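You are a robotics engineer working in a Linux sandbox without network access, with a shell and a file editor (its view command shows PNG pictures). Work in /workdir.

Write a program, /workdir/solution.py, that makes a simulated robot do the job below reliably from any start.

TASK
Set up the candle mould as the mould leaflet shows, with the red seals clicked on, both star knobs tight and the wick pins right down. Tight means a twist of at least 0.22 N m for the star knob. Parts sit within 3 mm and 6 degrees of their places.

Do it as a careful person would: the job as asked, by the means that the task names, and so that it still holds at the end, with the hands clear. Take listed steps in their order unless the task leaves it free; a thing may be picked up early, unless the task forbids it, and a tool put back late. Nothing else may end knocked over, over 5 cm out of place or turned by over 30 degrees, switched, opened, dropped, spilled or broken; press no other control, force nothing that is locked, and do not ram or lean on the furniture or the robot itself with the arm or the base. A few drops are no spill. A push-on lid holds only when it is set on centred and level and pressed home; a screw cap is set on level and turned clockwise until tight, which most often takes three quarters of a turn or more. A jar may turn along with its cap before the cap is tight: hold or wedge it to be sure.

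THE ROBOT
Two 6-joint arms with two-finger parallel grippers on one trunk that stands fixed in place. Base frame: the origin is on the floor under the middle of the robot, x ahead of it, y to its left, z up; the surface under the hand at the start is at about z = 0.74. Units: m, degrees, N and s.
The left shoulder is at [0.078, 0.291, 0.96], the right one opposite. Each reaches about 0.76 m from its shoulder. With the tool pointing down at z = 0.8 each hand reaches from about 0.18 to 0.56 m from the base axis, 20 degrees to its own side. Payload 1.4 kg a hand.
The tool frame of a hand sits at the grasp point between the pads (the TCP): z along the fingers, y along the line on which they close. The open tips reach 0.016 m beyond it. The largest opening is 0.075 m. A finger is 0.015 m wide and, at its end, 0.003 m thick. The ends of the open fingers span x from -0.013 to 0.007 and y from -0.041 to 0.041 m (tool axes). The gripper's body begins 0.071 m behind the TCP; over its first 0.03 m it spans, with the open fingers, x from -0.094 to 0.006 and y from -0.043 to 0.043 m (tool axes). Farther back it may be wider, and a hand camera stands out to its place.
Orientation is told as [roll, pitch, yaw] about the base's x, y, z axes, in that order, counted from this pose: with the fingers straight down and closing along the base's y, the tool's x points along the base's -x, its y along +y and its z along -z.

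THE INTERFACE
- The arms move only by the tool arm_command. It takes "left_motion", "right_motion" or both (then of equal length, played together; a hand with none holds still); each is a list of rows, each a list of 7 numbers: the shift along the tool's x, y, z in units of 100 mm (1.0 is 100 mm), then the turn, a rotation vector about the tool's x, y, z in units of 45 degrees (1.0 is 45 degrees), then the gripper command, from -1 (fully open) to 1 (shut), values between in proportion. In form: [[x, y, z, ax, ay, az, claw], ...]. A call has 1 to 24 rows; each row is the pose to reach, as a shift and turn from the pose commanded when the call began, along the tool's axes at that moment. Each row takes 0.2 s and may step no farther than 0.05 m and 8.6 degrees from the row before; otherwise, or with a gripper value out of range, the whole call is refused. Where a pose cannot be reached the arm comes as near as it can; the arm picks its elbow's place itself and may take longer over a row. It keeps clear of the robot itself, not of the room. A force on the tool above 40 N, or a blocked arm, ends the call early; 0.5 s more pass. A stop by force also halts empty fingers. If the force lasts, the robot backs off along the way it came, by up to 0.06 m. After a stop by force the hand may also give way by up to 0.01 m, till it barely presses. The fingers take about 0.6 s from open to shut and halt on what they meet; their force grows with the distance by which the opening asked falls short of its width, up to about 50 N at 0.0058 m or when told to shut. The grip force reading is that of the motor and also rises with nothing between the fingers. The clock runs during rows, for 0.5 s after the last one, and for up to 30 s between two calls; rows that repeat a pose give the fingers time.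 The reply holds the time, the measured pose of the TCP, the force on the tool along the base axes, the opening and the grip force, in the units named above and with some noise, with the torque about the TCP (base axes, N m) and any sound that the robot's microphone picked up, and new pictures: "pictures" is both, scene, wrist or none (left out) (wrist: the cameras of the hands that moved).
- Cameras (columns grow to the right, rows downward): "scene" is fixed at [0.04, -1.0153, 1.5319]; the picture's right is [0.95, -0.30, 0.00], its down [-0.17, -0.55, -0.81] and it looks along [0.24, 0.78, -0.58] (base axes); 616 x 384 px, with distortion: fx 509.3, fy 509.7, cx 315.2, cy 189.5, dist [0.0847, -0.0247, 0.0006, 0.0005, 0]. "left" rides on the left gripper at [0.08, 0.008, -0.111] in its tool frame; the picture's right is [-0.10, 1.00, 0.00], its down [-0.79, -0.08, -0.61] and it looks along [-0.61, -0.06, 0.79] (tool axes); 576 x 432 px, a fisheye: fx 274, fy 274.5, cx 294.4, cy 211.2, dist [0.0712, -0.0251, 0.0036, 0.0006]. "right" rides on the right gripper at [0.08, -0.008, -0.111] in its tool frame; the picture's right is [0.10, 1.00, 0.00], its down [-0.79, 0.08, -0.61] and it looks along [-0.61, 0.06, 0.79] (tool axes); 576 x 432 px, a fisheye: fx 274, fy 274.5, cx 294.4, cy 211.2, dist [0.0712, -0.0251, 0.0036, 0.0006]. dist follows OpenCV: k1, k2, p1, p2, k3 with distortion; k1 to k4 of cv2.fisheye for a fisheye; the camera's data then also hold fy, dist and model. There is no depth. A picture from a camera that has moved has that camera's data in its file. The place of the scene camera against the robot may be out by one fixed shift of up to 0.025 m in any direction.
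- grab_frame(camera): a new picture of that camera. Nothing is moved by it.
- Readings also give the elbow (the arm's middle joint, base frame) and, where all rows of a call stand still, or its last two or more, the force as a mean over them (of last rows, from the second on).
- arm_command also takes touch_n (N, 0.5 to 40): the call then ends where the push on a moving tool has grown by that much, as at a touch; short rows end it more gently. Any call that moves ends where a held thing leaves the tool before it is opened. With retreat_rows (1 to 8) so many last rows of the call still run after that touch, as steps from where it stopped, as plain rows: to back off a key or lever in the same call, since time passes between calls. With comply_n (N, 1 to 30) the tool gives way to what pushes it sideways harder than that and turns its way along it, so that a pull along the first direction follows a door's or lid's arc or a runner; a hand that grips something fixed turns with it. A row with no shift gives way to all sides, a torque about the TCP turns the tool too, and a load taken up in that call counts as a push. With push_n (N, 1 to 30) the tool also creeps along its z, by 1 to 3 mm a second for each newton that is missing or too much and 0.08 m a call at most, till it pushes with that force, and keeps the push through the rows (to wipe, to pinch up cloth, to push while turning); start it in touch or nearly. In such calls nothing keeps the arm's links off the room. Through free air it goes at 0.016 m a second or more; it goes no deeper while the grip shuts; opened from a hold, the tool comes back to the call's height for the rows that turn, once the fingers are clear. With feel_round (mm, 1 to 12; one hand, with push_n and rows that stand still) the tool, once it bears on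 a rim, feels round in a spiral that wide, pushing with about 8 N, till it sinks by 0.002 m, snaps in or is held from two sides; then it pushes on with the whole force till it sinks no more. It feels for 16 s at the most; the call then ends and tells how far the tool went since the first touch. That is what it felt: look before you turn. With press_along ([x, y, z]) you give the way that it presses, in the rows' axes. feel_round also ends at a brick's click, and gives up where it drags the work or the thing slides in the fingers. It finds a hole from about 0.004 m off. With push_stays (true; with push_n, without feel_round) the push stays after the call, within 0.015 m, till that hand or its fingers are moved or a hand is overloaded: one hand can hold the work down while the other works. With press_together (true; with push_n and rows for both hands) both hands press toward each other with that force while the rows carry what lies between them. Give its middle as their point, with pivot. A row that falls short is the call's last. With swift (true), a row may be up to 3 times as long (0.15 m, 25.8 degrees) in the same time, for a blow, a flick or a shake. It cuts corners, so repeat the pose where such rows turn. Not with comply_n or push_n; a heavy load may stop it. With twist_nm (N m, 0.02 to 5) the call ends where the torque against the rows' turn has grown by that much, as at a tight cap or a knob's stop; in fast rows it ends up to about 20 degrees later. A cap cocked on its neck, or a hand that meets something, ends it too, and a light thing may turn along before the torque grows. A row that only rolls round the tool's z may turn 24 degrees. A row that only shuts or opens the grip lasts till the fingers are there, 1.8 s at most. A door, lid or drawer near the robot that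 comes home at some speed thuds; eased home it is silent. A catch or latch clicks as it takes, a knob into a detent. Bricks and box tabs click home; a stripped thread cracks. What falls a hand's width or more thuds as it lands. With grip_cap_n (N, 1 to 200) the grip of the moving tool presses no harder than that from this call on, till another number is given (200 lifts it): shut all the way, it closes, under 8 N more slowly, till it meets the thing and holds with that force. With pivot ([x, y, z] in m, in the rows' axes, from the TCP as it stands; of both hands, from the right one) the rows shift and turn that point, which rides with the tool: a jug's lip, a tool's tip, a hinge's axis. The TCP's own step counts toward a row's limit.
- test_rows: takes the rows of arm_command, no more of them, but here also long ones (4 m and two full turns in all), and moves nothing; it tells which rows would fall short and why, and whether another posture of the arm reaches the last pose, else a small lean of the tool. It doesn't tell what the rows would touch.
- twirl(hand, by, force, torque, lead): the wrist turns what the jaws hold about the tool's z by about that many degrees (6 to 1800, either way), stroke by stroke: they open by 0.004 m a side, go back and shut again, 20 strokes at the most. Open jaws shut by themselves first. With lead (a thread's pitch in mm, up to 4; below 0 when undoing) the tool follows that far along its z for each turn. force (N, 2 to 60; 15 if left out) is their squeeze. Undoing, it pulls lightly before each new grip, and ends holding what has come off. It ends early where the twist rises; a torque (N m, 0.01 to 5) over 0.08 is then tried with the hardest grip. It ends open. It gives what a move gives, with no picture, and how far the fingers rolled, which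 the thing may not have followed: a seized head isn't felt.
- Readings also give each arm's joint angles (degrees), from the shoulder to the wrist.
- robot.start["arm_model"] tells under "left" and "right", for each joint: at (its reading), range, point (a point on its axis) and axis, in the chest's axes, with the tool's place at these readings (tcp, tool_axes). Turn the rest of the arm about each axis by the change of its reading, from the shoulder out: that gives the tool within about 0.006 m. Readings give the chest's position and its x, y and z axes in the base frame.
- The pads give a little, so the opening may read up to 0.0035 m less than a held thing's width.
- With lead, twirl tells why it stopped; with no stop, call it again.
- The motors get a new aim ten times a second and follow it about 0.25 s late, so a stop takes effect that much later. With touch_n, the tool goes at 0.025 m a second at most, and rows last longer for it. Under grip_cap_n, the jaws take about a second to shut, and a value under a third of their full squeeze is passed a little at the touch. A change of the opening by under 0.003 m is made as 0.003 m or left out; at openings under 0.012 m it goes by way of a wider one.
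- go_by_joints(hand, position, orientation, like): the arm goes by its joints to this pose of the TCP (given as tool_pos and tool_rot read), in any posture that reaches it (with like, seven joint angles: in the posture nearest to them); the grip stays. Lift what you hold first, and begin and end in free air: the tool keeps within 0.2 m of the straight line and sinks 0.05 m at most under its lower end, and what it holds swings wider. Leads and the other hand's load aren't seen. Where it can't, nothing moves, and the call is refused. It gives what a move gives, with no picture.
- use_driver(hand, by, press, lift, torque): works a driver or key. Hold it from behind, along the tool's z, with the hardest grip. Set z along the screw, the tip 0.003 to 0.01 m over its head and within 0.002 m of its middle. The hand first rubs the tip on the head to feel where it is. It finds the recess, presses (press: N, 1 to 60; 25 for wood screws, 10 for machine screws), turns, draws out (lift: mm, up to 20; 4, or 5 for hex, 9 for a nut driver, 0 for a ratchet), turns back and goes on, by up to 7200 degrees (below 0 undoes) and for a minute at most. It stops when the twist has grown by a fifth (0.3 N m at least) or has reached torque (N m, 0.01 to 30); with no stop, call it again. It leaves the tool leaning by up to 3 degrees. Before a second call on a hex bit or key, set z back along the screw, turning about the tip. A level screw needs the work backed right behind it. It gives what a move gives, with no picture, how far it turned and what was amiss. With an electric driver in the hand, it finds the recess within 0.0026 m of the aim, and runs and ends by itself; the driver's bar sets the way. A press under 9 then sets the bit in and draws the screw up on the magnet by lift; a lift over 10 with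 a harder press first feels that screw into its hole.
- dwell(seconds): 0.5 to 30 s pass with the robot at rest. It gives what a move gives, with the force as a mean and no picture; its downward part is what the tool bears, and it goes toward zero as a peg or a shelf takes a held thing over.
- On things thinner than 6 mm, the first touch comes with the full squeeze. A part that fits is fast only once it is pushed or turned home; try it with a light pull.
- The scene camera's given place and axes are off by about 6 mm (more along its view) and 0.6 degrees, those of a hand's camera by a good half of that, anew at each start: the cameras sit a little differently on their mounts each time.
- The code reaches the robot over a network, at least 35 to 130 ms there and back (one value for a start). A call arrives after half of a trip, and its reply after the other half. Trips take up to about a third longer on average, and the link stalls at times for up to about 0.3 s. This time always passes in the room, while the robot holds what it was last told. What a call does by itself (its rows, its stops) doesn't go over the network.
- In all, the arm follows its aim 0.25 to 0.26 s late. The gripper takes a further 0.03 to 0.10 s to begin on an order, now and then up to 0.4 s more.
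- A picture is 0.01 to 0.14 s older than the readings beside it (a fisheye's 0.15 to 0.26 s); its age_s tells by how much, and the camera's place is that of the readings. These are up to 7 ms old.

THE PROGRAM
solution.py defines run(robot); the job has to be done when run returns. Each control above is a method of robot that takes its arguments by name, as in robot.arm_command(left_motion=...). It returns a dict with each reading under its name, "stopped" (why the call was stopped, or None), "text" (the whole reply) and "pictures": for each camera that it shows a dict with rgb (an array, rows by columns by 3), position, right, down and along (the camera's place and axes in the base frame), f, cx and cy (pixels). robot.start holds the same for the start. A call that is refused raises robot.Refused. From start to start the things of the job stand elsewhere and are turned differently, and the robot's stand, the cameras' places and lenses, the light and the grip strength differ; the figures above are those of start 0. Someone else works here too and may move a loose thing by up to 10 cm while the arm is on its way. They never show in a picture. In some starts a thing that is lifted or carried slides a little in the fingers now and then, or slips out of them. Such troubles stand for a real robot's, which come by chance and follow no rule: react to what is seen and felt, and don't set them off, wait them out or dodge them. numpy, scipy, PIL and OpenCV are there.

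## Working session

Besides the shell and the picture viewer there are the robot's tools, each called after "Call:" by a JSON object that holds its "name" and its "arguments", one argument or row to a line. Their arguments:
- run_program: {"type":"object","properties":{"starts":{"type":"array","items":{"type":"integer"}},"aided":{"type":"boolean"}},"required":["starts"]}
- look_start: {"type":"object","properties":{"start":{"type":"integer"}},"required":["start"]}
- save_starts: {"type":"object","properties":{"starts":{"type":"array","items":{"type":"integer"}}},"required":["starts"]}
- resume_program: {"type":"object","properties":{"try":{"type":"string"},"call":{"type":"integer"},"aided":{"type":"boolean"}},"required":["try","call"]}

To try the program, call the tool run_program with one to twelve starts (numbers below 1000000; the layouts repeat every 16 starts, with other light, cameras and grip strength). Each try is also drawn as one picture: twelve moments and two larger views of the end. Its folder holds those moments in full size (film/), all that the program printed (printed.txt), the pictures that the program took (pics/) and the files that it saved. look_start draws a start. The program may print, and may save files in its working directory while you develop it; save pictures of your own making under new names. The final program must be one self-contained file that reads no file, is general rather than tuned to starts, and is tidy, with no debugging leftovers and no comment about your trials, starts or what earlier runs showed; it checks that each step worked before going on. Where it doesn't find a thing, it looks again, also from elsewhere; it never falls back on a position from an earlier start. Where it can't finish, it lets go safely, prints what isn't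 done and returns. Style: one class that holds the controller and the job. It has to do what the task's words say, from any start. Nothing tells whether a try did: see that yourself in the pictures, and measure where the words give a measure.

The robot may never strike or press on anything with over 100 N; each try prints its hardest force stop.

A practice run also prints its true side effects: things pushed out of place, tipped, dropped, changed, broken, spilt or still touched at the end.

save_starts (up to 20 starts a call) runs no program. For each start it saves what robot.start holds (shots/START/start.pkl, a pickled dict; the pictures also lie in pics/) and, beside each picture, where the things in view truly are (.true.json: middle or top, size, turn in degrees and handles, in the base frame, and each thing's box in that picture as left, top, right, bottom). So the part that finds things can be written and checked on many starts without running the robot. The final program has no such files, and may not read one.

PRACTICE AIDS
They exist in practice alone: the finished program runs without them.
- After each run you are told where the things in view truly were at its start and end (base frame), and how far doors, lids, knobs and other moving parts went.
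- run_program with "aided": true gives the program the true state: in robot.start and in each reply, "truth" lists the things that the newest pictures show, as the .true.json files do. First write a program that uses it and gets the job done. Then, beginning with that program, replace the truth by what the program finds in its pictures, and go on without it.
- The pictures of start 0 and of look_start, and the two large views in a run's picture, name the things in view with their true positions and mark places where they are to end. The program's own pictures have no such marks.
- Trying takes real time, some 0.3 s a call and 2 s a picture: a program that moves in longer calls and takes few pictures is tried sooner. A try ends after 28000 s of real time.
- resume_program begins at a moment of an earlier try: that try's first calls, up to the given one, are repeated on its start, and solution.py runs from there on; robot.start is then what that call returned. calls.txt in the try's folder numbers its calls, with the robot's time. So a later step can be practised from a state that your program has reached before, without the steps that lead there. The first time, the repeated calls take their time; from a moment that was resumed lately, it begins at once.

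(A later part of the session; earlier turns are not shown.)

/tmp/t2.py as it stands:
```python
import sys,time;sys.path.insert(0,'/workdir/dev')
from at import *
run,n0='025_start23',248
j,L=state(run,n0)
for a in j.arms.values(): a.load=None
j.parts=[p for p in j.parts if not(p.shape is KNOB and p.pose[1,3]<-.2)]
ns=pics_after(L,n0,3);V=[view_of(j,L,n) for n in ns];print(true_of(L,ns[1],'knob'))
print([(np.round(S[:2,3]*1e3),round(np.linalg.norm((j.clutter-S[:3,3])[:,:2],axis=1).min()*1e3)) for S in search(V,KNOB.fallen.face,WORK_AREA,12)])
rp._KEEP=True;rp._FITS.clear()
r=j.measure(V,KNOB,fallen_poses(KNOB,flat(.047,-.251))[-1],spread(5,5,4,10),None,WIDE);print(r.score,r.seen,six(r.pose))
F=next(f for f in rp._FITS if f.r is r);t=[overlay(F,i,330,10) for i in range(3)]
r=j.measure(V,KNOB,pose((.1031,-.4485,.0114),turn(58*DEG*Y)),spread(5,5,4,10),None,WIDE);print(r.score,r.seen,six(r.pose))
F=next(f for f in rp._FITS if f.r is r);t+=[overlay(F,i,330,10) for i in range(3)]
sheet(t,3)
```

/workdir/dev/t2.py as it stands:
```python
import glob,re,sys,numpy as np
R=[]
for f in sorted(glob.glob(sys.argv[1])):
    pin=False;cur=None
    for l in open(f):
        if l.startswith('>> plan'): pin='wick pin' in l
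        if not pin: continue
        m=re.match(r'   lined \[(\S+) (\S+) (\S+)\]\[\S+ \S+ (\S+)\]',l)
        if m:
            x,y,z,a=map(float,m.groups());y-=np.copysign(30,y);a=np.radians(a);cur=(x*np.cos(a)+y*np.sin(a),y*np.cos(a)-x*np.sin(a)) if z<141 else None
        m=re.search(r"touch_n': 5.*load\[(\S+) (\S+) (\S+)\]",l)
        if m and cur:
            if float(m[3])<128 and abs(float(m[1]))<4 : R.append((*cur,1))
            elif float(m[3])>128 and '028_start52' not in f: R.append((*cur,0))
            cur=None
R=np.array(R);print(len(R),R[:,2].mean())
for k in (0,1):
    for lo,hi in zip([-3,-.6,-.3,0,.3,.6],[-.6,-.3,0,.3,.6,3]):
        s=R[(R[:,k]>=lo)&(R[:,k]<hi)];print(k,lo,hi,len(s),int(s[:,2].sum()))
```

Call:
{"name": "run_program", "arguments": {
  "starts": [73,74,75,76,77,79,80,81,82,83,88,94],
  "aided": true
}}

```text
start 73: the program ran to its end; ended at 943 s after 459 calls; force stops 0; side effects: none; picture: runs/034_start73/film.png
truly, at the start (base frame, m): mould tube middle [0.536, 0.156, 0.78], turned -94.0 degrees; wick pin middle [0.573, -0.237, 0.811], turned -102.0 degrees; mould tube middle [0.543, -0.092, 0.78], turned -104.0 degrees; wick pin middle [0.561, -0.282, 0.811], turned -102.0 degrees; pouring plate middle [0.294, -0.249, 0.747], turned 91.0 degrees; wick bar middle [0.303, 0.011, 0.746], turned 81.0 degrees; mould seal middle [0.439, 0.165, 0.75], turned -102.0 degrees; star knob middle [0.364, -0.234, 0.75], turned -92.0 degrees; mould seal middle [0.52, 0.026, 0.75], turned -93.0 degrees; star knob middle [0.467, -0.294, 0.75], turned -112.0 degrees; wing nut middle [0.46, -0.626, 0.885], turned -90.0 degrees; scrap tray middle [0.42, -0.51, 0.752], turned -90.0 degrees; mould base middle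 [0.435, -0.075, 0.806], turned -90.0 degrees; reed cap middle [0.46, -0.755, 0.863], turned -90.0 degrees; rusty reed middle [0.46, -0.755, 0.815], turned -90.0 degrees; loom beater middle [0.46, -0.755, 0.813], turned -90.0 degrees
truly, at the end (base frame, m): mould tube middle [0.434, -0.045, 0.794], turned -138.0 degrees; wick pin middle [0.435, -0.044, 0.825], turned -74.0 degrees; mould tube middle [0.434, -0.105, 0.794], turned -48.0 degrees; wick pin middle [0.434, -0.104, 0.825], turned -71.0 degrees; pouring plate middle [0.435, -0.075, 0.842], turned 90.0 degrees; wick bar middle [0.434, -0.074, 0.866], turned 90.0 degrees; star knob middle [0.434, 0.018, 0.85], turned -76.0 degrees; mould seal middle [0.435, -0.105, 0.764], turned -18.0 degrees; star knob middle [0.435, -0.168, 0.85], turned -58.0 degrees; wing nut middle [0.46, -0.626, 0.885], turned -90.0 degrees; scrap tray middle [0.42, -0.51, 0.752], turned -90.0 degrees; brass link middle [0.513, 0.463, 0.76], turned -90.0 degrees; brass link middle [0.513, 0.507, 0.76], turned -90.0 degrees; reed cap middle [0.46, -0.755, 0.863], turned -90.0 degrees; rusty reed middle [0.46, -0.755, 0.815], turned -90.0 degrees
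The candle mould is set up.

start 74: the program ran to its end; ended at 1029 s after 531 calls; force stops 0; side effects: none; picture: runs/034_start74/film.png
truly, at the start (base frame, m): mould tube middle [0.603, -0.068, 0.78], turned 105.0 degrees; wick pin middle [0.597, -0.386, 0.811], turned -90.0 degrees; mould tube middle [0.624, -0.173, 0.78], turned -151.0 degrees; wick pin middle [0.595, -0.433, 0.811], turned -90.0 degrees; pouring plate middle [0.307, -0.086, 0.747], turned 89.0 degrees; wick bar middle [0.386, -0.151, 0.746], turned 88.0 degrees; mould seal middle [0.446, 0.053, 0.75], turned -107.0 degrees; star knob middle [0.416, -0.43, 0.75], turned -89.0 degrees; mould seal middle [0.485, -0.043, 0.75], turned -29.0 degrees; star knob middle [0.496, -0.429, 0.75], turned -96.0 degrees; scrap tray middle [0.47, -0.66, 0.752], turned -90.0 degrees; wing nut middle [0.51, -0.776, 0.885], turned -90.0 degrees; mould base middle [0.485, -0.225, 0.806], turned -90.0 degrees; pin block middle [0.596, -0.41, 0.762], turned -90.0 degrees; brass link middle [0.563, 0.313, 0.76], turned -90.0 degrees
truly, at the end (base frame, m): mould tube middle [0.486, -0.195, 0.794], turned 45.0 degrees; wick pin middle [0.484, -0.195, 0.825], turned -65.0 degrees; mould tube middle [0.486, -0.255, 0.794], turned -105.0 degrees; wick pin middle [0.485, -0.256, 0.825], turned -63.0 degrees; pouring plate middle [0.485, -0.225, 0.842], turned 90.0 degrees; wick bar middle [0.485, -0.225, 0.866], turned 90.0 degrees; mould seal middle [0.485, -0.195, 0.764], turned 150.0 degrees; star knob middle [0.484, -0.318, 0.85], turned -87.0 degrees; mould seal middle [0.484, -0.255, 0.764], turned -120.0 degrees; star knob middle [0.485, -0.132, 0.85], turned 108.0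 degrees; scrap tray middle [0.47, -0.66, 0.752], turned -90.0 degrees; brass link middle [0.563, 0.357, 0.76], turned -90.0 degrees; mould base middle [0.485, -0.225, 0.806], turned -90.0 degrees
The candle mould is set up.

start 75: the program ran to its end; ended at 933 s after 450 calls; force stops 0; side effects: none; picture: runs/034_start75/film.png
truly, at the start (base frame, m): mould tube middle [0.284, -0.15, 0.78], turned 67.0 degrees; wick pin middle [0.546, -0.313, 0.811], turned -101.0 degrees; mould tube middle [0.546, -0.094, 0.78], turned -80.0 degrees; wick pin middle [0.536, -0.359, 0.811], turned -101.0 degrees; pouring plate middle [0.287, 0.075, 0.747], turned 88.0 degrees; wick bar middle [0.256, -0.29, 0.746], turned 126.0 degrees; mould seal middle [0.498, 0.027, 0.75], turned 16.0 degrees; star knob middle [0.471, -0.324, 0.75], turned -60.0 degrees; mould seal middle [0.425, -0.038, 0.75], turned -84.0 degrees; star knob middle [0.331, -0.488, 0.75], turned -103.0 degrees; scrap tray middle [0.37, -0.66, 0.752], turned -90.0 degrees; wing nut middle [0.41, -0.776, 0.885], turned -90.0 degrees; mould base middle [0.385, -0.225, 0.806], turned -90.0 degrees; brass link middle [0.463, 0.313, 0.76], turned -90.0 degrees; pin block middle [0.541, -0.336, 0.762], turned -101.0 degrees; brass link middle [0.463, 0.357, 0.76], turned -90.0 degrees
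truly, at the end (base frame, m): mould tube middle [0.386, -0.194, 0.794], turned -30.0 degrees; wick pin middle [0.386, -0.254, 0.825], turned -94.0 degrees; mould tube middle [0.386, -0.255, 0.794], turned 164.0 degrees; wick pin middle [0.386, -0.195, 0.825], turned -72.0 degrees; pouring plate middle [0.387, -0.226, 0.842], turned 90.0 degrees; wick bar middle [0.386, -0.225, 0.866], turned -90.0 degrees; mould seal middle [0.386, -0.195, 0.764], turned -73.0 degrees; star knob middle [0.385, -0.132, 0.85], turned -166.0 degrees; mould seal middle [0.386, -0.255, 0.764], turned -85.0 degrees; star knob middle [0.386, -0.318, 0.85], turned -89.0 degrees; brass link middle [0.463, 0.357, 0.76], turned -90.0 degrees; scrap tray middle [0.37, -0.66, 0.752], turned -90.0 degrees; brass link middle [0.463, 0.313, 0.76], turned -90.0 degrees; wing nut middle [0.41, -0.776, 0.885], turned -90.0 degrees; mould base middle [0.386, -0.225, 0.806], turned -90.0 degrees; peg block middle [0.535, 0.452, 0.751], turned -90.0 degrees
The candle mould is set up.

start 76: the program ran to its end; ended at 951 s after 467 calls; force stops 0; side effects: none; picture: runs/034_start76/film.png
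truly, at the start (base frame, m): mould tube middle [0.513, 0.103, 0.78], turned -175.0 degrees; wick pin middle [0.569, -0.258, 0.811], turned -101.0 degrees; mould tube middle [0.575, 0.002, 0.78], turned -127.0 degrees; wick pin middle [0.558, -0.304, 0.811], turned -101.0 degrees; pouring plate middle [0.279, -0.029, 0.747], turned -111.0 degrees; wick bar middle [0.332, -0.324, 0.746], turned 122.0 degrees; mould seal middle [0.385, 0.187, 0.75], turned 129.0 degrees; star knob middle [0.539, -0.123, 0.75], turned -22.0 degrees; mould seal middle [0.435, 0.081, 0.75], turned 32.0 degrees; star knob middle [0.507, -0.371, 0.75], turned -118.0 degrees; scrap tray middle [0.42, -0.51, 0.752], turned -90.0 degrees; wing nut middle [0.46, -0.626, 0.885], turned -90.0 degrees; mould base middle [0.435, -0.075, 0.806], turned -90.0 degrees; brass link middle [0.513, 0.463, 0.76], turned -90.0 degrees; reed cap middle [0.46, -0.755, 0.863], turned -90.0 degrees; pin block middle [0.563, -0.281, 0.762], turned -101.0 degrees
truly, at the end (base frame, m): mould tube middle [0.436, -0.045, 0.794], turned 161.0 degrees; wick pin middle [0.435, -0.044, 0.825], turned -76.0 degrees; mould tube middle [0.435, -0.105, 0.794], turned -60.0 degrees; wick pin middle [0.435, -0.105, 0.825], turned -74.0 degrees; pouring plate middle [0.436, -0.076, 0.842], turned -90.0 degrees; wick bar middle [0.435, -0.075, 0.866], turned -90.0 degrees; mould seal middle [0.435, -0.045, 0.764], turned -34.0 degrees; star knob middle [0.435, 0.018, 0.85], turned -174.0 degrees; mould seal middle [0.435, -0.105, 0.764], turned -60.0 degrees; star knob middle [0.435, -0.168, 0.85], turned -104.0 degrees; wing nut middle [0.46, -0.626, 0.885], turned -90.0 degrees; scrap tray middle [0.42, -0.51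, 0.752], turned -90.0 degrees; brass link middle [0.513, 0.463, 0.76], turned -90.0 degrees; brass link middle [0.513, 0.507, 0.76], turned -90.0 degrees; reed cap middle [0.46, -0.755, 0.863], turned -90.0 degrees; rusty reed middle [0.46, -0.755, 0.815], turned -90.0 degrees
The candle mould is set up.

start 77: the program ran to its end; ended at 1074 s after 523 calls; force stops 0; side effects: none; picture: runs/034_start77/film.png
truly, at the start (base frame, m): mould tube middle [0.299, -0.174, 0.78], turned 57.0 degrees; wick pin middle [0.524, -0.372, 0.811], turned -111.0 degrees; mould tube middle [0.351, 0.075, 0.78], turned 138.0 degrees; wick pin middle [0.506, -0.415, 0.811], turned -111.0 degrees; pouring plate middle [0.232, 0.021, 0.747], turned -93.0 degrees; wick bar middle [0.531, -0.188, 0.746], turned -84.0 degrees; mould seal middle [0.497, 0.083, 0.75], turned 79.0 degrees; star knob middle [0.394, -0.362, 0.75], turned -82.0 degrees; mould seal middle [0.329, -0.089, 0.75], turned -67.0 degrees; star knob middle [0.544, -0.498, 0.75], turned 27.0 degrees; scrap tray middle [0.42, -0.61, 0.752], turned -90.0 degrees; wing nut middle [0.46, -0.726, 0.885], turned -90.0 degrees; pin block middle [0.515, -0.394, 0.762], turned -111.0 degrees; mould base middle [0.435, -0.175, 0.806], turned -90.0 degrees; brass link middle [0.513, 0.363, 0.76], turned -90.0 degrees; brass link middle [0.513, 0.407, 0.76], turned -90.0 degrees
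truly, at the end (base frame, m): mould tube middle [0.436, -0.145, 0.794], turned 4.0 degrees; wick pin middle [0.435, -0.206, 0.825], turned -79.0 degrees; mould tube middle [0.435, -0.205, 0.794], turned 66.0 degrees; wick pin middle [0.436, -0.145, 0.825], turned -89.0 degrees; pouring plate middle [0.436, -0.176, 0.842], turned -90.0 degrees; wick bar middle [0.436, -0.176, 0.866], turned 90.0 degrees; mould seal middle [0.435, -0.145, 0.764], turned -30.0 degrees; star knob middle [0.435, -0.268, 0.85], turned -26.0 degrees; mould seal middle [0.435, -0.205, 0.764], turned -113.0 degrees; star knob middle [0.435, -0.082, 0.85], turned 92.0 degrees; scrap tray middle [0.42, -0.61, 0.752], turned -90.0 degrees; wing nut middle [0.46, -0.726, 0.885], turned -90.0 degrees; pin block middle [0.516, -0.394, 0.762], turned -112.0 degrees; brass link middle [0.513, 0.407, 0.76], turned -90.0 degrees; brass link middle [0.513, 0.363, 0.76], turned -90.0 degrees
Trying again: the seal has turned in the fingers.
Trying again: the fingers missed the star knob.
The candle mould is set up.

start 79: the program ran to its end; ended at 987 s after 488 calls; force stops 0; side effects: none; picture: runs/034_start79/film.png
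truly, at the start (base frame, m): mould tube middle [0.484, 0.117, 0.78], turned 32.0 degrees; wick pin middle [0.49, -0.246, 0.811], turned -101.0 degrees; mould tube middle [0.269, -0.208, 0.78], turned 81.0 degrees; wick pin middle [0.48, -0.292, 0.811], turned -101.0 degrees; pouring plate middle [0.278, -0.014, 0.747], turned -94.0 degrees; wick bar middle [0.199, 0.066, 0.746], turned 100.0 degrees; mould seal middle [0.294, 0.152, 0.75], turned -61.0 degrees; star knob middle [0.326, -0.304, 0.75], turned -64.0 degrees; mould seal middle [0.367, 0.099, 0.75], turned -79.0 degrees; star knob middle [0.533, -0.416, 0.75], turned 38.0 degrees; mould base middle [0.385, -0.125, 0.806], turned -90.0 degrees; pin block middle [0.485, -0.269, 0.762], turned -101.0 degrees; brass link middle [0.463, 0.413, 0.76], turned -90.0 degrees; brass link middle [0.535, 0.413, 0.76], turned -90.0 degrees; brass link middle [0.463, 0.457, 0.76], turned -90.0 degrees; link block middle [0.535, 0.435, 0.751], turned -90.0 degrees
truly, at the end (base frame, m): mould tube middle [0.385, -0.096, 0.794], turned -12.0 degrees; wick pin middle [0.385, -0.154, 0.825], turned -62.0 degrees; mould tube middle [0.385, -0.155, 0.794], turned 69.0 degrees; wick pin middle [0.386, -0.094, 0.825], turned -74.0 degrees; pouring plate middle [0.386, -0.125, 0.842], turned -90.0 degrees; wick bar middle [0.386, -0.124, 0.866], turned 90.0 degrees; star knob middle [0.385, -0.218, 0.85], turned -71.0 degrees; star knob middle [0.385, -0.032, 0.85], turned 60.0 degrees; wing nut middle [0.41, -0.676, 0.885], turned -90.0 degrees; scrap tray middle [0.37, -0.56, 0.752], turned -90.0 degrees; brass link middle [0.463, 0.457, 0.76], turned -90.0 degrees; brass link middle [0.463, 0.413, 0.76], turned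 -90.0 degrees; brass link middle [0.535, 0.457, 0.76], turned -90.0 degrees; brass link middle [0.535, 0.413, 0.76], turned -90.0 degrees; link block middle [0.535, 0.435, 0.751], turned -90.0 degrees; pin block middle [0.485, -0.269, 0.762], turned -101.0 degrees
Trying again: the pouring plate is not where it was.
The candle mould is set up.

start 80: the program ran to its end; ended at 1042 s after 487 calls; force stops 0; side effects: none; picture: runs/034_start80/film.png
truly, at the start (base frame, m): mould tube middle [0.54, -0.013, 0.78], turned -60.0 degrees; wick pin middle [0.506, -0.248, 0.811], turned -63.0 degrees; mould tube middle [0.541, -0.106, 0.78], turned -84.0 degrees; wick pin middle [0.525, -0.29, 0.811], turned -63.0 degrees; pouring plate middle [0.27, 0.066, 0.747], turned -79.0 degrees; wick bar middle [0.319, -0.181, 0.746], turned -111.0 degrees; mould seal middle [0.475, 0.108, 0.75], turned 161.0 degrees; star knob middle [0.431, -0.255, 0.75], turned -90.0 degrees; mould seal middle [0.377, 0.076, 0.75], turned 3.0 degrees; star knob middle [0.407, -0.376, 0.75], turned -54.0 degrees; scrap tray middle [0.42, -0.51, 0.752], turned -90.0 degrees; wing nut middle [0.46, -0.626, 0.885], turned -90.0 degrees; mould base middle [0.435, -0.075, 0.806], turned -90.0 degrees; pin block middle [0.515, -0.269, 0.762], turned -63.0 degrees; reed cap middle [0.46, -0.755, 0.863], turned -90.0 degrees; rusty reed middle [0.46, -0.755, 0.815], turned -90.0 degrees
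truly, at the end (base frame, m): mould tube middle [0.437, -0.045, 0.794], turned -77.0 degrees; wick pin middle [0.437, -0.045, 0.825], turned -46.0 degrees; mould tube middle [0.436, -0.105, 0.794], turned 179.0 degrees; wick pin middle [0.436, -0.104, 0.825], turned -45.0 degrees; pouring plate middle [0.436, -0.075, 0.842], turned -91.0 degrees; wick bar middle [0.437, -0.074, 0.866], turned -91.0 degrees; mould seal middle [0.437, -0.045, 0.764], turned -34.0 degrees; star knob middle [0.439, 0.018, 0.85], turned -74.0 degrees; mould seal middle [0.436, -0.105, 0.764], turned -29.0 degrees; star knob middle [0.435, -0.167, 0.85], turned -63.0 degrees; wing nut middle [0.46, -0.626, 0.885], turned -90.0 degrees; scrap tray middle [0.42, -0.51, 0.752], turned -90.0 degrees; brass link middle [0.513, 0.463, 0.76], turned -90.0 degrees; brass link middle [0.513, 0.507, 0.76], turned -90.0 degrees; reed cap middle [0.46, -0.755, 0.863], turned -90.0 degrees; rusty reed middle [0.46, -0.755, 0.815], turned -90.0 degrees
Trying again: the seal is not where it was.
Trying again: the right arm did not arrive: stopped in row 5 (right hand): the held thing left the tool; the commanded pose is now the measured one.
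The candle mould is set up.

start 81: the program ran to its end; ended at 1016 s after 474 calls; force stops 0; side effects: none; picture: runs/034_start81/film.png
truly, at the start (base frame, m): mould tube middle [0.508, 0.141, 0.78], turned -80.0 degrees; wick pin middle [0.536, -0.234, 0.811], turned -98.0 degrees; mould tube middle [0.597, 0.113, 0.78], turned 69.0 degrees; wick pin middle [0.527, -0.28, 0.811], turned -98.0 degrees; pouring plate middle [0.318, -0.189, 0.747], turned -102.0 degrees; wick bar middle [0.603, -0.272, 0.746], turned -85.0 degrees; mould seal middle [0.319, 0.172, 0.75], turned 55.0 degrees; star knob middle [0.42, -0.274, 0.75], turned -122.0 degrees; mould seal middle [0.517, 0.065, 0.75], turned 89.0 degrees; star knob middle [0.357, -0.351, 0.75], turned -121.0 degrees; wing nut middle [0.46, -0.626, 0.885], turned -90.0 degrees; scrap tray middle [0.42, -0.51, 0.752], turned -90.0 degrees; mould base middle [0.435, -0.075, 0.806], turned -90.0 degrees; reed cap middle [0.46, -0.755, 0.863], turned -90.0 degrees; rusty reed middle [0.46, -0.755, 0.815], turned -90.0 degrees; pin block middle [0.531, -0.257, 0.762], turned -98.0 degrees
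truly, at the end (base frame, m): mould tube middle [0.437, -0.045, 0.794], turned -147.0 degrees; wick pin middle [0.437, -0.105, 0.825], turned -63.0 degrees; mould tube middle [0.436, -0.105, 0.794], turned 33.0 degrees; wick pin middle [0.437, -0.045, 0.825], turned -74.0 degrees; pouring plate middle [0.437, -0.074, 0.842], turned -91.0 degrees; wick bar middle [0.437, -0.075, 0.866], turned 89.0 degrees; mould seal middle [0.436, -0.045, 0.764], turned -63.0 degrees; star knob middle [0.435, -0.168, 0.85], turned 34.0 degrees; mould seal middle [0.436, -0.105, 0.764], turned -44.0 degrees; star knob middle [0.437, 0.018, 0.85], turned -102.0 degrees; wing nut middle [0.46, -0.626, 0.885], turned -90.0 degrees; scrap tray middle [0.42, -0.51, 0.752], turned -90.0 degrees; brass link middle [0.513, 0.463, 0.76], turned -90.0 degrees; brass link middle [0.513, 0.507, 0.76], turned -90.0 degrees; reed cap middle [0.46, -0.755, 0.863], turned -90.0 degrees; rusty reed middle [0.46, -0.755, 0.815], turned -90.0 degrees
The candle mould is set up.

start 82: the program ran to its end; ended at 1028 s after 537 calls; force stops 0; side effects: none; picture: runs/034_start82/film.png
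truly, at the start (base frame, m): mould tube middle [0.506, 0.086, 0.78], turned -56.0 degrees; wick pin middle [0.478, -0.271, 0.811], turned -108.0 degrees; mould tube middle [0.549, -0.036, 0.78], turned 71.0 degrees; wick pin middle [0.462, -0.315, 0.811], turned -108.0 degrees; pouring plate middle [0.231, 0.041, 0.747], turned -79.0 degrees; wick bar middle [0.209, -0.28, 0.746], turned 92.0 degrees; mould seal middle [0.476, 0.196, 0.75], turned -110.0 degrees; star knob middle [0.494, -0.108, 0.75], turned 10.0 degrees; mould seal middle [0.365, 0.117, 0.75], turned -167.0 degrees; star knob middle [0.364, -0.36, 0.75], turned 14.0 degrees; scrap tray middle [0.37, -0.51, 0.752], turned -90.0 degrees; wing nut middle [0.41, -0.626, 0.885], turned -90.0 degrees; pin block middle [0.47, -0.293, 0.762], turned -108.0 degrees; brass link middle [0.463, 0.463, 0.76], turned -90.0 degrees; brass link middle [0.463, 0.507, 0.76], turned -90.0 degrees; brass link middle [0.535, 0.463, 0.76], turned -90.0 degrees
truly, at the end (base frame, m): mould tube middle [0.385, -0.045, 0.794], turned 102.0 degrees; wick pin middle [0.384, -0.104, 0.825], turned -61.0 degrees; mould tube middle [0.385, -0.105, 0.794], turned 94.0 degrees; wick pin middle [0.385, -0.044, 0.825], turned -56.0 degrees; pouring plate middle [0.386, -0.075, 0.842], turned -90.0 degrees; wick bar middle [0.384, -0.074, 0.866], turned 90.0 degrees; mould seal middle [0.385, -0.045, 0.764], turned 110.0 degrees; star knob middle [0.385, 0.018, 0.85], turned 61.0 degrees; star knob middle [0.385, -0.168, 0.85], turned 35.0 degrees; wing nut middle [0.41, -0.626, 0.885], turned -90.0 degrees; scrap tray middle [0.37, -0.51, 0.752], turned -90.0 degrees; brass link middle [0.463, 0.463, 0.76], turned -90.0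 degrees; brass link middle [0.463, 0.507, 0.76], turned -90.0 degrees; reed cap middle [0.41, -0.755, 0.863], turned -90.0 degrees; pin block middle [0.471, -0.292, 0.762], turned -108.0 degrees; rusty reed middle [0.41, -0.755, 0.815], turned -90.0 degrees
The candle mould is set up.

start 83: the program ran to its end; ended at 1062 s after 529 calls; force stops 0; side effects: none; picture: runs/034_start83/film.png
truly, at the start (base frame, m): mould tube middle [0.438, 0.16, 0.78], turned 17.0 degrees; wick pin middle [0.488, -0.239, 0.811], turned -89.0 degrees; mould tube middle [0.529, -0.045, 0.78], turned 10.0 degrees; wick pin middle [0.487, -0.286, 0.811], turned -89.0 degrees; pouring plate middle [0.253, 0.071, 0.747], turned 116.0 degrees; wick bar middle [0.263, -0.37, 0.746], turned -141.0 degrees; mould seal middle [0.445, 0.044, 0.75], turned 82.0 degrees; star knob middle [0.41, -0.317, 0.75], turned -94.0 degrees; mould seal middle [0.373, 0.053, 0.75], turned -85.0 degrees; star knob middle [0.556, -0.415, 0.75], turned -11.0 degrees; scrap tray middle [0.37, -0.56, 0.752], turned -90.0 degrees; wing nut middle [0.41, -0.676, 0.885], turned -90.0 degrees; pin block middle [0.488, -0.262, 0.762], turned -89.0 degrees; mould base middle [0.385, -0.125, 0.806], turned -90.0 degrees; brass link middle [0.463, 0.413, 0.76], turned -90.0 degrees; reed cap middle [0.41, -0.805, 0.863], turned -90.0 degrees
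truly, at the end (base frame, m): mould tube middle [0.386, -0.095, 0.794], turned -108.0 degrees; wick pin middle [0.385, -0.095, 0.825], turned -63.0 degrees; mould tube middle [0.386, -0.155, 0.794], turned 43.0 degrees; wick pin middle [0.385, -0.156, 0.825], turned -60.0 degrees; pouring plate middle [0.386, -0.125, 0.842], turned 90.0 degrees; wick bar middle [0.385, -0.126, 0.866], turned -90.0 degrees; mould seal middle [0.385, -0.095, 0.764], turned 60.0 degrees; star knob middle [0.385, -0.032, 0.85], turned -27.0 degrees; mould seal middle [0.385, -0.155, 0.764], turned 171.0 degrees; star knob middle [0.385, -0.218, 0.85], turned 95.0 degrees; wing nut middle [0.41, -0.676, 0.885], turned -90.0 degrees; scrap tray middle [0.37, -0.56, 0.752], turned -90.0 degrees; brass link middle [0.463, 0.457, 0.76], turned -90.0 degrees; brass link middle [0.463, 0.413, 0.76], turned -90.0 degrees; brass link middle [0.535, 0.457, 0.76], turned -90.0 degrees; brass link middle [0.535, 0.413, 0.76], turned -90.0 degrees
Trying again: the seal has turned in the fingers.
The candle mould is set up.

start 88: the program ran to its end; ended at 961 s after 475 calls; force stops 0; side effects: none; picture: runs/034_start88/film.png
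truly, at the start (base frame, m): mould tube middle [0.479, 0.095, 0.78], turned 162.0 degrees; wick pin middle [0.51, -0.295, 0.811], turned -81.0 degrees; mould tube middle [0.482, -0.069, 0.78], turned 22.0 degrees; wick pin middle [0.515, -0.341, 0.811], turned -81.0 degrees; pouring plate middle [0.298, 0.194, 0.747], turned 95.0 degrees; wick bar middle [0.257, -0.216, 0.746], turned -108.0 degrees; mould seal middle [0.393, 0.054, 0.75], turned 99.0 degrees; star knob middle [0.472, -0.19, 0.75], turned -99.0 degrees; mould seal middle [0.287, -0.057, 0.75], turned -22.0 degrees; star knob middle [0.434, -0.325, 0.75], turned -92.0 degrees; scrap tray middle [0.37, -0.56, 0.752], turned -90.0 degrees; wing nut middle [0.41, -0.676, 0.885], turned -90.0 degrees; pin block middle [0.512, -0.318, 0.762], turned -81.0 degrees; brass link middle [0.463, 0.413, 0.76], turned -90.0 degrees; reed cap middle [0.41, -0.805, 0.863], turned -90.0 degrees; mould base middle [0.385, -0.125, 0.806], turned -90.0 degrees
truly, at the end (base frame, m): mould tube middle [0.385, -0.095, 0.794], turned 111.0 degrees; wick pin middle [0.384, -0.155, 0.825], turned -47.0 degrees; mould tube middle [0.384, -0.155, 0.794], turned 92.0 degrees; wick pin middle [0.384, -0.095, 0.825], turned -46.0 degrees; pouring plate middle [0.384, -0.125, 0.842], turned 90.0 degrees; wick bar middle [0.384, -0.125, 0.866], turned -90.0 degrees; mould seal middle [0.385, -0.155, 0.764], turned 128.0 degrees; star knob middle [0.385, -0.218, 0.85], turned -167.0 degrees; mould seal middle [0.385, -0.095, 0.764], turned -113.0 degrees; star knob middle [0.385, -0.032, 0.85], turned -11.0 degrees; wing nut middle [0.41, -0.676, 0.885], turned -90.0 degrees; scrap tray middle [0.37, -0.56, 0.752], turned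 -90.0 degrees; brass link middle [0.463, 0.457, 0.76], turned -90.0 degrees; brass link middle [0.463, 0.413, 0.76], turned -90.0 degrees; brass link middle [0.535, 0.457, 0.76], turned -90.0 degrees; brass link middle [0.535, 0.413, 0.76], turned -90.0 degrees
The candle mould is set up.

start 94: the program ran to its end; ended at 1493 s after 706 calls; force stops 0; side effects: none; picture: runs/034_start94/film.png
truly, at the start (base frame, m): mould tube middle [0.557, 0.082, 0.78], turned -138.0 degrees; wick pin middle [0.506, -0.422, 0.811], turned -67.0 degrees; mould tube middle [0.288, -0.19, 0.78], turned 179.0 degrees; wick pin middle [0.523, -0.465, 0.811], turned -67.0 degrees; pouring plate middle [0.311, 0.015, 0.747], turned -80.0 degrees; wick bar middle [0.29, -0.355, 0.746], turned -128.0 degrees; mould seal middle [0.54, -0.007, 0.75], turned -154.0 degrees; star knob middle [0.552, -0.289, 0.75], turned -101.0 degrees; mould seal middle [0.44, -0.009, 0.75], turned -147.0 degrees; star knob middle [0.433, -0.34, 0.75], turned -95.0 degrees; scrap tray middle [0.42, -0.61, 0.752], turned -90.0 degrees; wing nut middle [0.46, -0.726, 0.885], turned -90.0 degrees; pin block middle [0.514, -0.443, 0.762], turned -67.0 degrees; mould base middle [0.435, -0.175, 0.806], turned -90.0 degrees; brass link middle [0.513, 0.363, 0.76], turned -90.0 degrees; brass link middle [0.513, 0.407, 0.76], turned -90.0 degrees
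truly, at the end (base frame, m): mould tube middle [0.436, -0.145, 0.794], turned -93.0 degrees; wick pin middle [0.436, -0.205, 0.825], turned -44.0 degrees; mould tube middle [0.436, -0.205, 0.794], turned -172.0 degrees; wick pin middle [0.436, -0.145, 0.825], turned -33.0 degrees; pouring plate middle [0.437, -0.174, 0.842], turned -90.0 degrees; wick bar middle [0.436, -0.175, 0.866], turned -90.0 degrees; mould seal middle [0.436, -0.145, 0.764], turned 149.0 degrees; star knob middle [0.435, -0.268, 0.85], turned 150.0 degrees; mould seal middle [0.436, -0.205, 0.764], turned 107.0 degrees; star knob middle [0.436, -0.082, 0.85], turned -2.0 degrees; scrap tray middle [0.42, -0.61, 0.752], turned -90.0 degrees; wing nut middle [0.46, -0.726, 0.885], turned -90.0 degrees; pin block middle [0.514, -0.443, 0.762], turned -66.0 degrees; brass link middle [0.513, 0.407, 0.76], turned -90.0 degrees; brass link middle [0.513, 0.363, 0.76], turned -90.0 degrees
Trying again: the seal does not show in the fingers.
Trying again: the left arm did not arrive: stopped in row 13 (left hand): the held thing left the tool; the commanded pose is now the measured one.
Trying again: the right arm did not arrive: stopped in row 5 (right hand): the held thing left the tool; the commanded pose is now the measured one.
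The candle mould is set up.
```

```bash
cd /workdir; for f in a_geo b_shapes c_job; do cp src/$f.py dev/${f}_v8.py; done; python3 dev/t2.py 'runs/034*/log.txt' | head -1; for r in runs/034*; do echo $r threads $(grep -c "^>> thread" $r/log.txt) $(awk '/^>> tighten/{t=1;m=""} t&&/^#/{match($0,/\] w/); s=substr($0,1,RSTART-1); n=split(s,a," "); if($0~/arm_c2 /&&$0!~/ 0N/) m=a[n]; else if($0~/ 0N/){printf "%s ",m; t=0}}' $r/log.txt) $(grep -o "heard[^|]*" $r/log.txt | sed 's/heard: *//' | cut -c1-20 | sort | uniq -c | tr '\n' ' '); done; grep "^!! [fbtpd]\|^>> seek\|^>> turn_over\|^   plan\|left the" runs/034_start77/log.txt | cut -c1-150 | sed -n 8,30p
```

```text
30 0.43333333333333335
runs/034_start73 threads 2 0.46 0.52 2 snap
runs/034_start74 threads 5 0.47 0.47 2 snap
runs/034_start75 threads 2 0.57 0.53 2 snap
runs/034_start76 threads 2 0.43 0.51 2 snap
runs/034_start77 threads 2 0.44 0.60 2 snap
runs/034_start79 threads 2 0.56 0.50 2 snap
runs/034_start80 threads 2 0.52 0.49 2 snap
runs/034_start81 threads 3 0.50 0.53 2 snap
runs/034_start82 threads 4 0.55 0.48 2 snap
runs/034_start83 threads 2 0.47 0.50 2 snap
runs/034_start88 threads 2 0.44 0.58 2 snap
runs/034_start94 threads 2 0.63 0.55 2 snap 1 thud
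   plan found True [3 -301 13] slant 0 az 164
   plan cost 25 right tilt 15 from [3 -301] to [0 30]
   plan cost 2 right tilt 0 from [-136 1] to [0 30]
   plan cost 6 right tilt 0 from [-83 250] to [0 -30]
   plan cost 54 right tilt 4 from [-203 195] to [0 0]
   plan cost 4 right tilt 0 from [-41 -186] to [0 -93]
   plan cost 17 right tilt 10 from [107 -322] to [0 93]
!! take the fingers missed the star knob
>> seek star knob
   plan found False [0 -93 120] slant 0 az 0
   plan found True [190 -338 20] slant 0 az -135
>> seek star knob
   plan found False [0 -93 120] slant 0 az 0
   plan found True [192 -338 18] slant 0 az -150
   plan cost 34 right tilt 30 from [192 -338] to [0 93]
   plan cost 6 right tilt 0 from [97 -14] to [0 0]
   plan cost 16 right tilt 15 from [88 -199] to [0 -30]
   plan cost 17 right tilt 15 from [70 -241] to [0 30]
```

```bash
cd /workdir && grep "^!! [fbtpd]\|^>> seek\|^>> turn_over\|^>> make\|^>> detour\|^   plan\|left the" runs/034_start94/log.txt | cut -c1-150 | head -60
```

```text
   plan cost 5 right tilt 0 from [5 167] to [0 -30]
   plan cost 58 right tilt 35 from [105 168] to [0 30]
!! bring the seal does not show in the fingers
!! fit_part the seal does not show in the fingers
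   plan landing cost 14 right 0 [-107 -304 18][30 -46 0] [-104 -302 18][30 -15 0]
>> seek seal
   plan found False [0 -30 23] slant 0 az 0
   plan found True [-101 -301 12] slant 0 az 141
   plan cost 25 right tilt 15 from [-101 -301] to [0 30]
   plan cost 1 right tilt 0 from [-147 -15] to [0 -30]
   plan cost 41 left tilt 30 from [122 257] to [0 30]
#229 429s l arm_c17  [4.0 48.8 234.7] [-59 -38 2] load[15.8 34.5 160.5][-2.5 -8.5 -57.3] F [-1 1 1] [-0.02 0.02 0.00] w0.0 38N stopped in row 13 (left
!! bring the left arm did not arrive: stopped in row 13 (left hand): the held thing left the tool; the commanded pose is now the measured one
!! fit_part the left arm did not arrive: stopped in row 13 (left hand): the held thing left the tool; the commanded pose is now the measured one
!! install the left arm did not arrive: stopped in row 13 (left hand): the held thing left the tool; the commanded pose is now the measured one
>> seek tube
   plan found False [0 -30 54] slant 0 az 0
   plan found True [94 8 27] slant 91 az -32
>> seek tube
   plan found False [0 -30 54] slant 0 az 0
   plan found True [94 7 27] slant 92 az -31
>> turn_over tube
   plan pick_fallen cost 164 right 0 [92 5 35][-29 10 15]
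   plan landing cost 277 right 90 [-149 -52 34][90 10 0] [-149 -48 34][90 31 -0]
>> seek tube
   plan found False [0 -30 54] slant 0 az 0
   plan found True [-153 -48 26] slant 89 az -90
>> turn_over tube
   plan pick_fallen cost 82 right 0 [-153 -44 34][90 42 -0]
   plan landing cost 6 right 0 [-8 195 44][30 -48 0] [-5 197 48][30 -15 0]
>> seek tube
   plan found False [0 -30 54] slant 0 az 0
   plan found True [5 206 40] slant 0 az 3
   plan cost 8 right tilt 0 from [4 206] to [0 30]
   plan cost 4 right tilt 0 from [-124 190] to [0 0]
   plan cost 4 right tilt 0 from [117 -112] to [0 -93]
   plan cost 27 right tilt 5 from [-2 -164] to [0 93]
#381 737s r arm_c20  [-5.5 -162.0 158.5] [-50 -5 -0] load[-3.1 -164.6 136.2][-0.2 0.3 -65.9] F [-1 -1 -1] [0.02 -0.04 -0.01] w0.0 40N stopped in row 5
!! bring the right arm did not arrive: stopped in row 5 (right hand): the held thing left the tool; the commanded pose is now the measured one
!! fit_part the right arm did not arrive: stopped in row 5 (right hand): the held thing left the tool; the commanded pose is now the measured one
!! install the right arm did not arrive: stopped in row 5 (right hand): the held thing left the tool; the commanded pose is now the measured one
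>> seek star knob
   plan found False [0 -93 120] slant 0 az 0
   plan found True [11 -210 8] slant 178 az 32
>> turn_over star knob
   plan pick_fallen cost 313 right 0 [0 -213 16][17 -44 0]
   plan landing cost 292 right 90 [-149 59 27][90 38 0] [-149 43 28][90 -31 0]
>> seek star knob
   plan found False [0 -93 120] slant 0 az 0
   plan found True [-163 50 17] slant 90 az -94
>> turn_over star knob
   plan pick_fallen cost 110 right 0 [-163 46 26][-94 38 0]
   plan landing cost 23 right 0 [-58 195 18][30 -44 -0] [-55 197 22][30 -15 0]
>> seek star knob
   plan found False [0 -93 120] slant 0 az 0
   plan found True [-50 203 15] slant 1 az -32
   plan cost 7 right tilt 0 from [-50 203] to [0 93]
   plan cost 7 right tilt 0 from [-145 -179] to [0 0]
   plan cost 18 right tilt 15 from [69 -245] to [0 -30]
   plan cost 20 right tilt 20 from [87 -289] to [0 30]
```

```bash
cd /workdir; cat build.sh; wc -l src/*.py; ls; ls runs | tail -5
```

```text
#!/bin/bash
# build.sh            -> solution.py with harness;  build.sh RUN CALL -> with replay;  build.sh final -> clean
cd /workdir
cat src/a_geo.py src/b_shapes.py src/c_job.py > solution.py
[ "$1" = final ] && exit 0
cat dev/harness.py >> solution.py
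[ -n "$1" ] && echo "REPLAY = ('$1', $2)" >> solution.py
[ -f dev/extra.py ] && cat dev/extra.py >> solution.py
python3 -c "import ast;ast.parse(open('solution.py').read())"
  408 src/a_geo.py
  362 src/b_shapes.py
  944 src/c_job.py
 1714 total
build.sh
dev
mont.py
pics
runs
shots
solution.py
src
start0
tl.sh
up.py
v
034_start81
034_start82
034_start83
034_start88
034_start94
```

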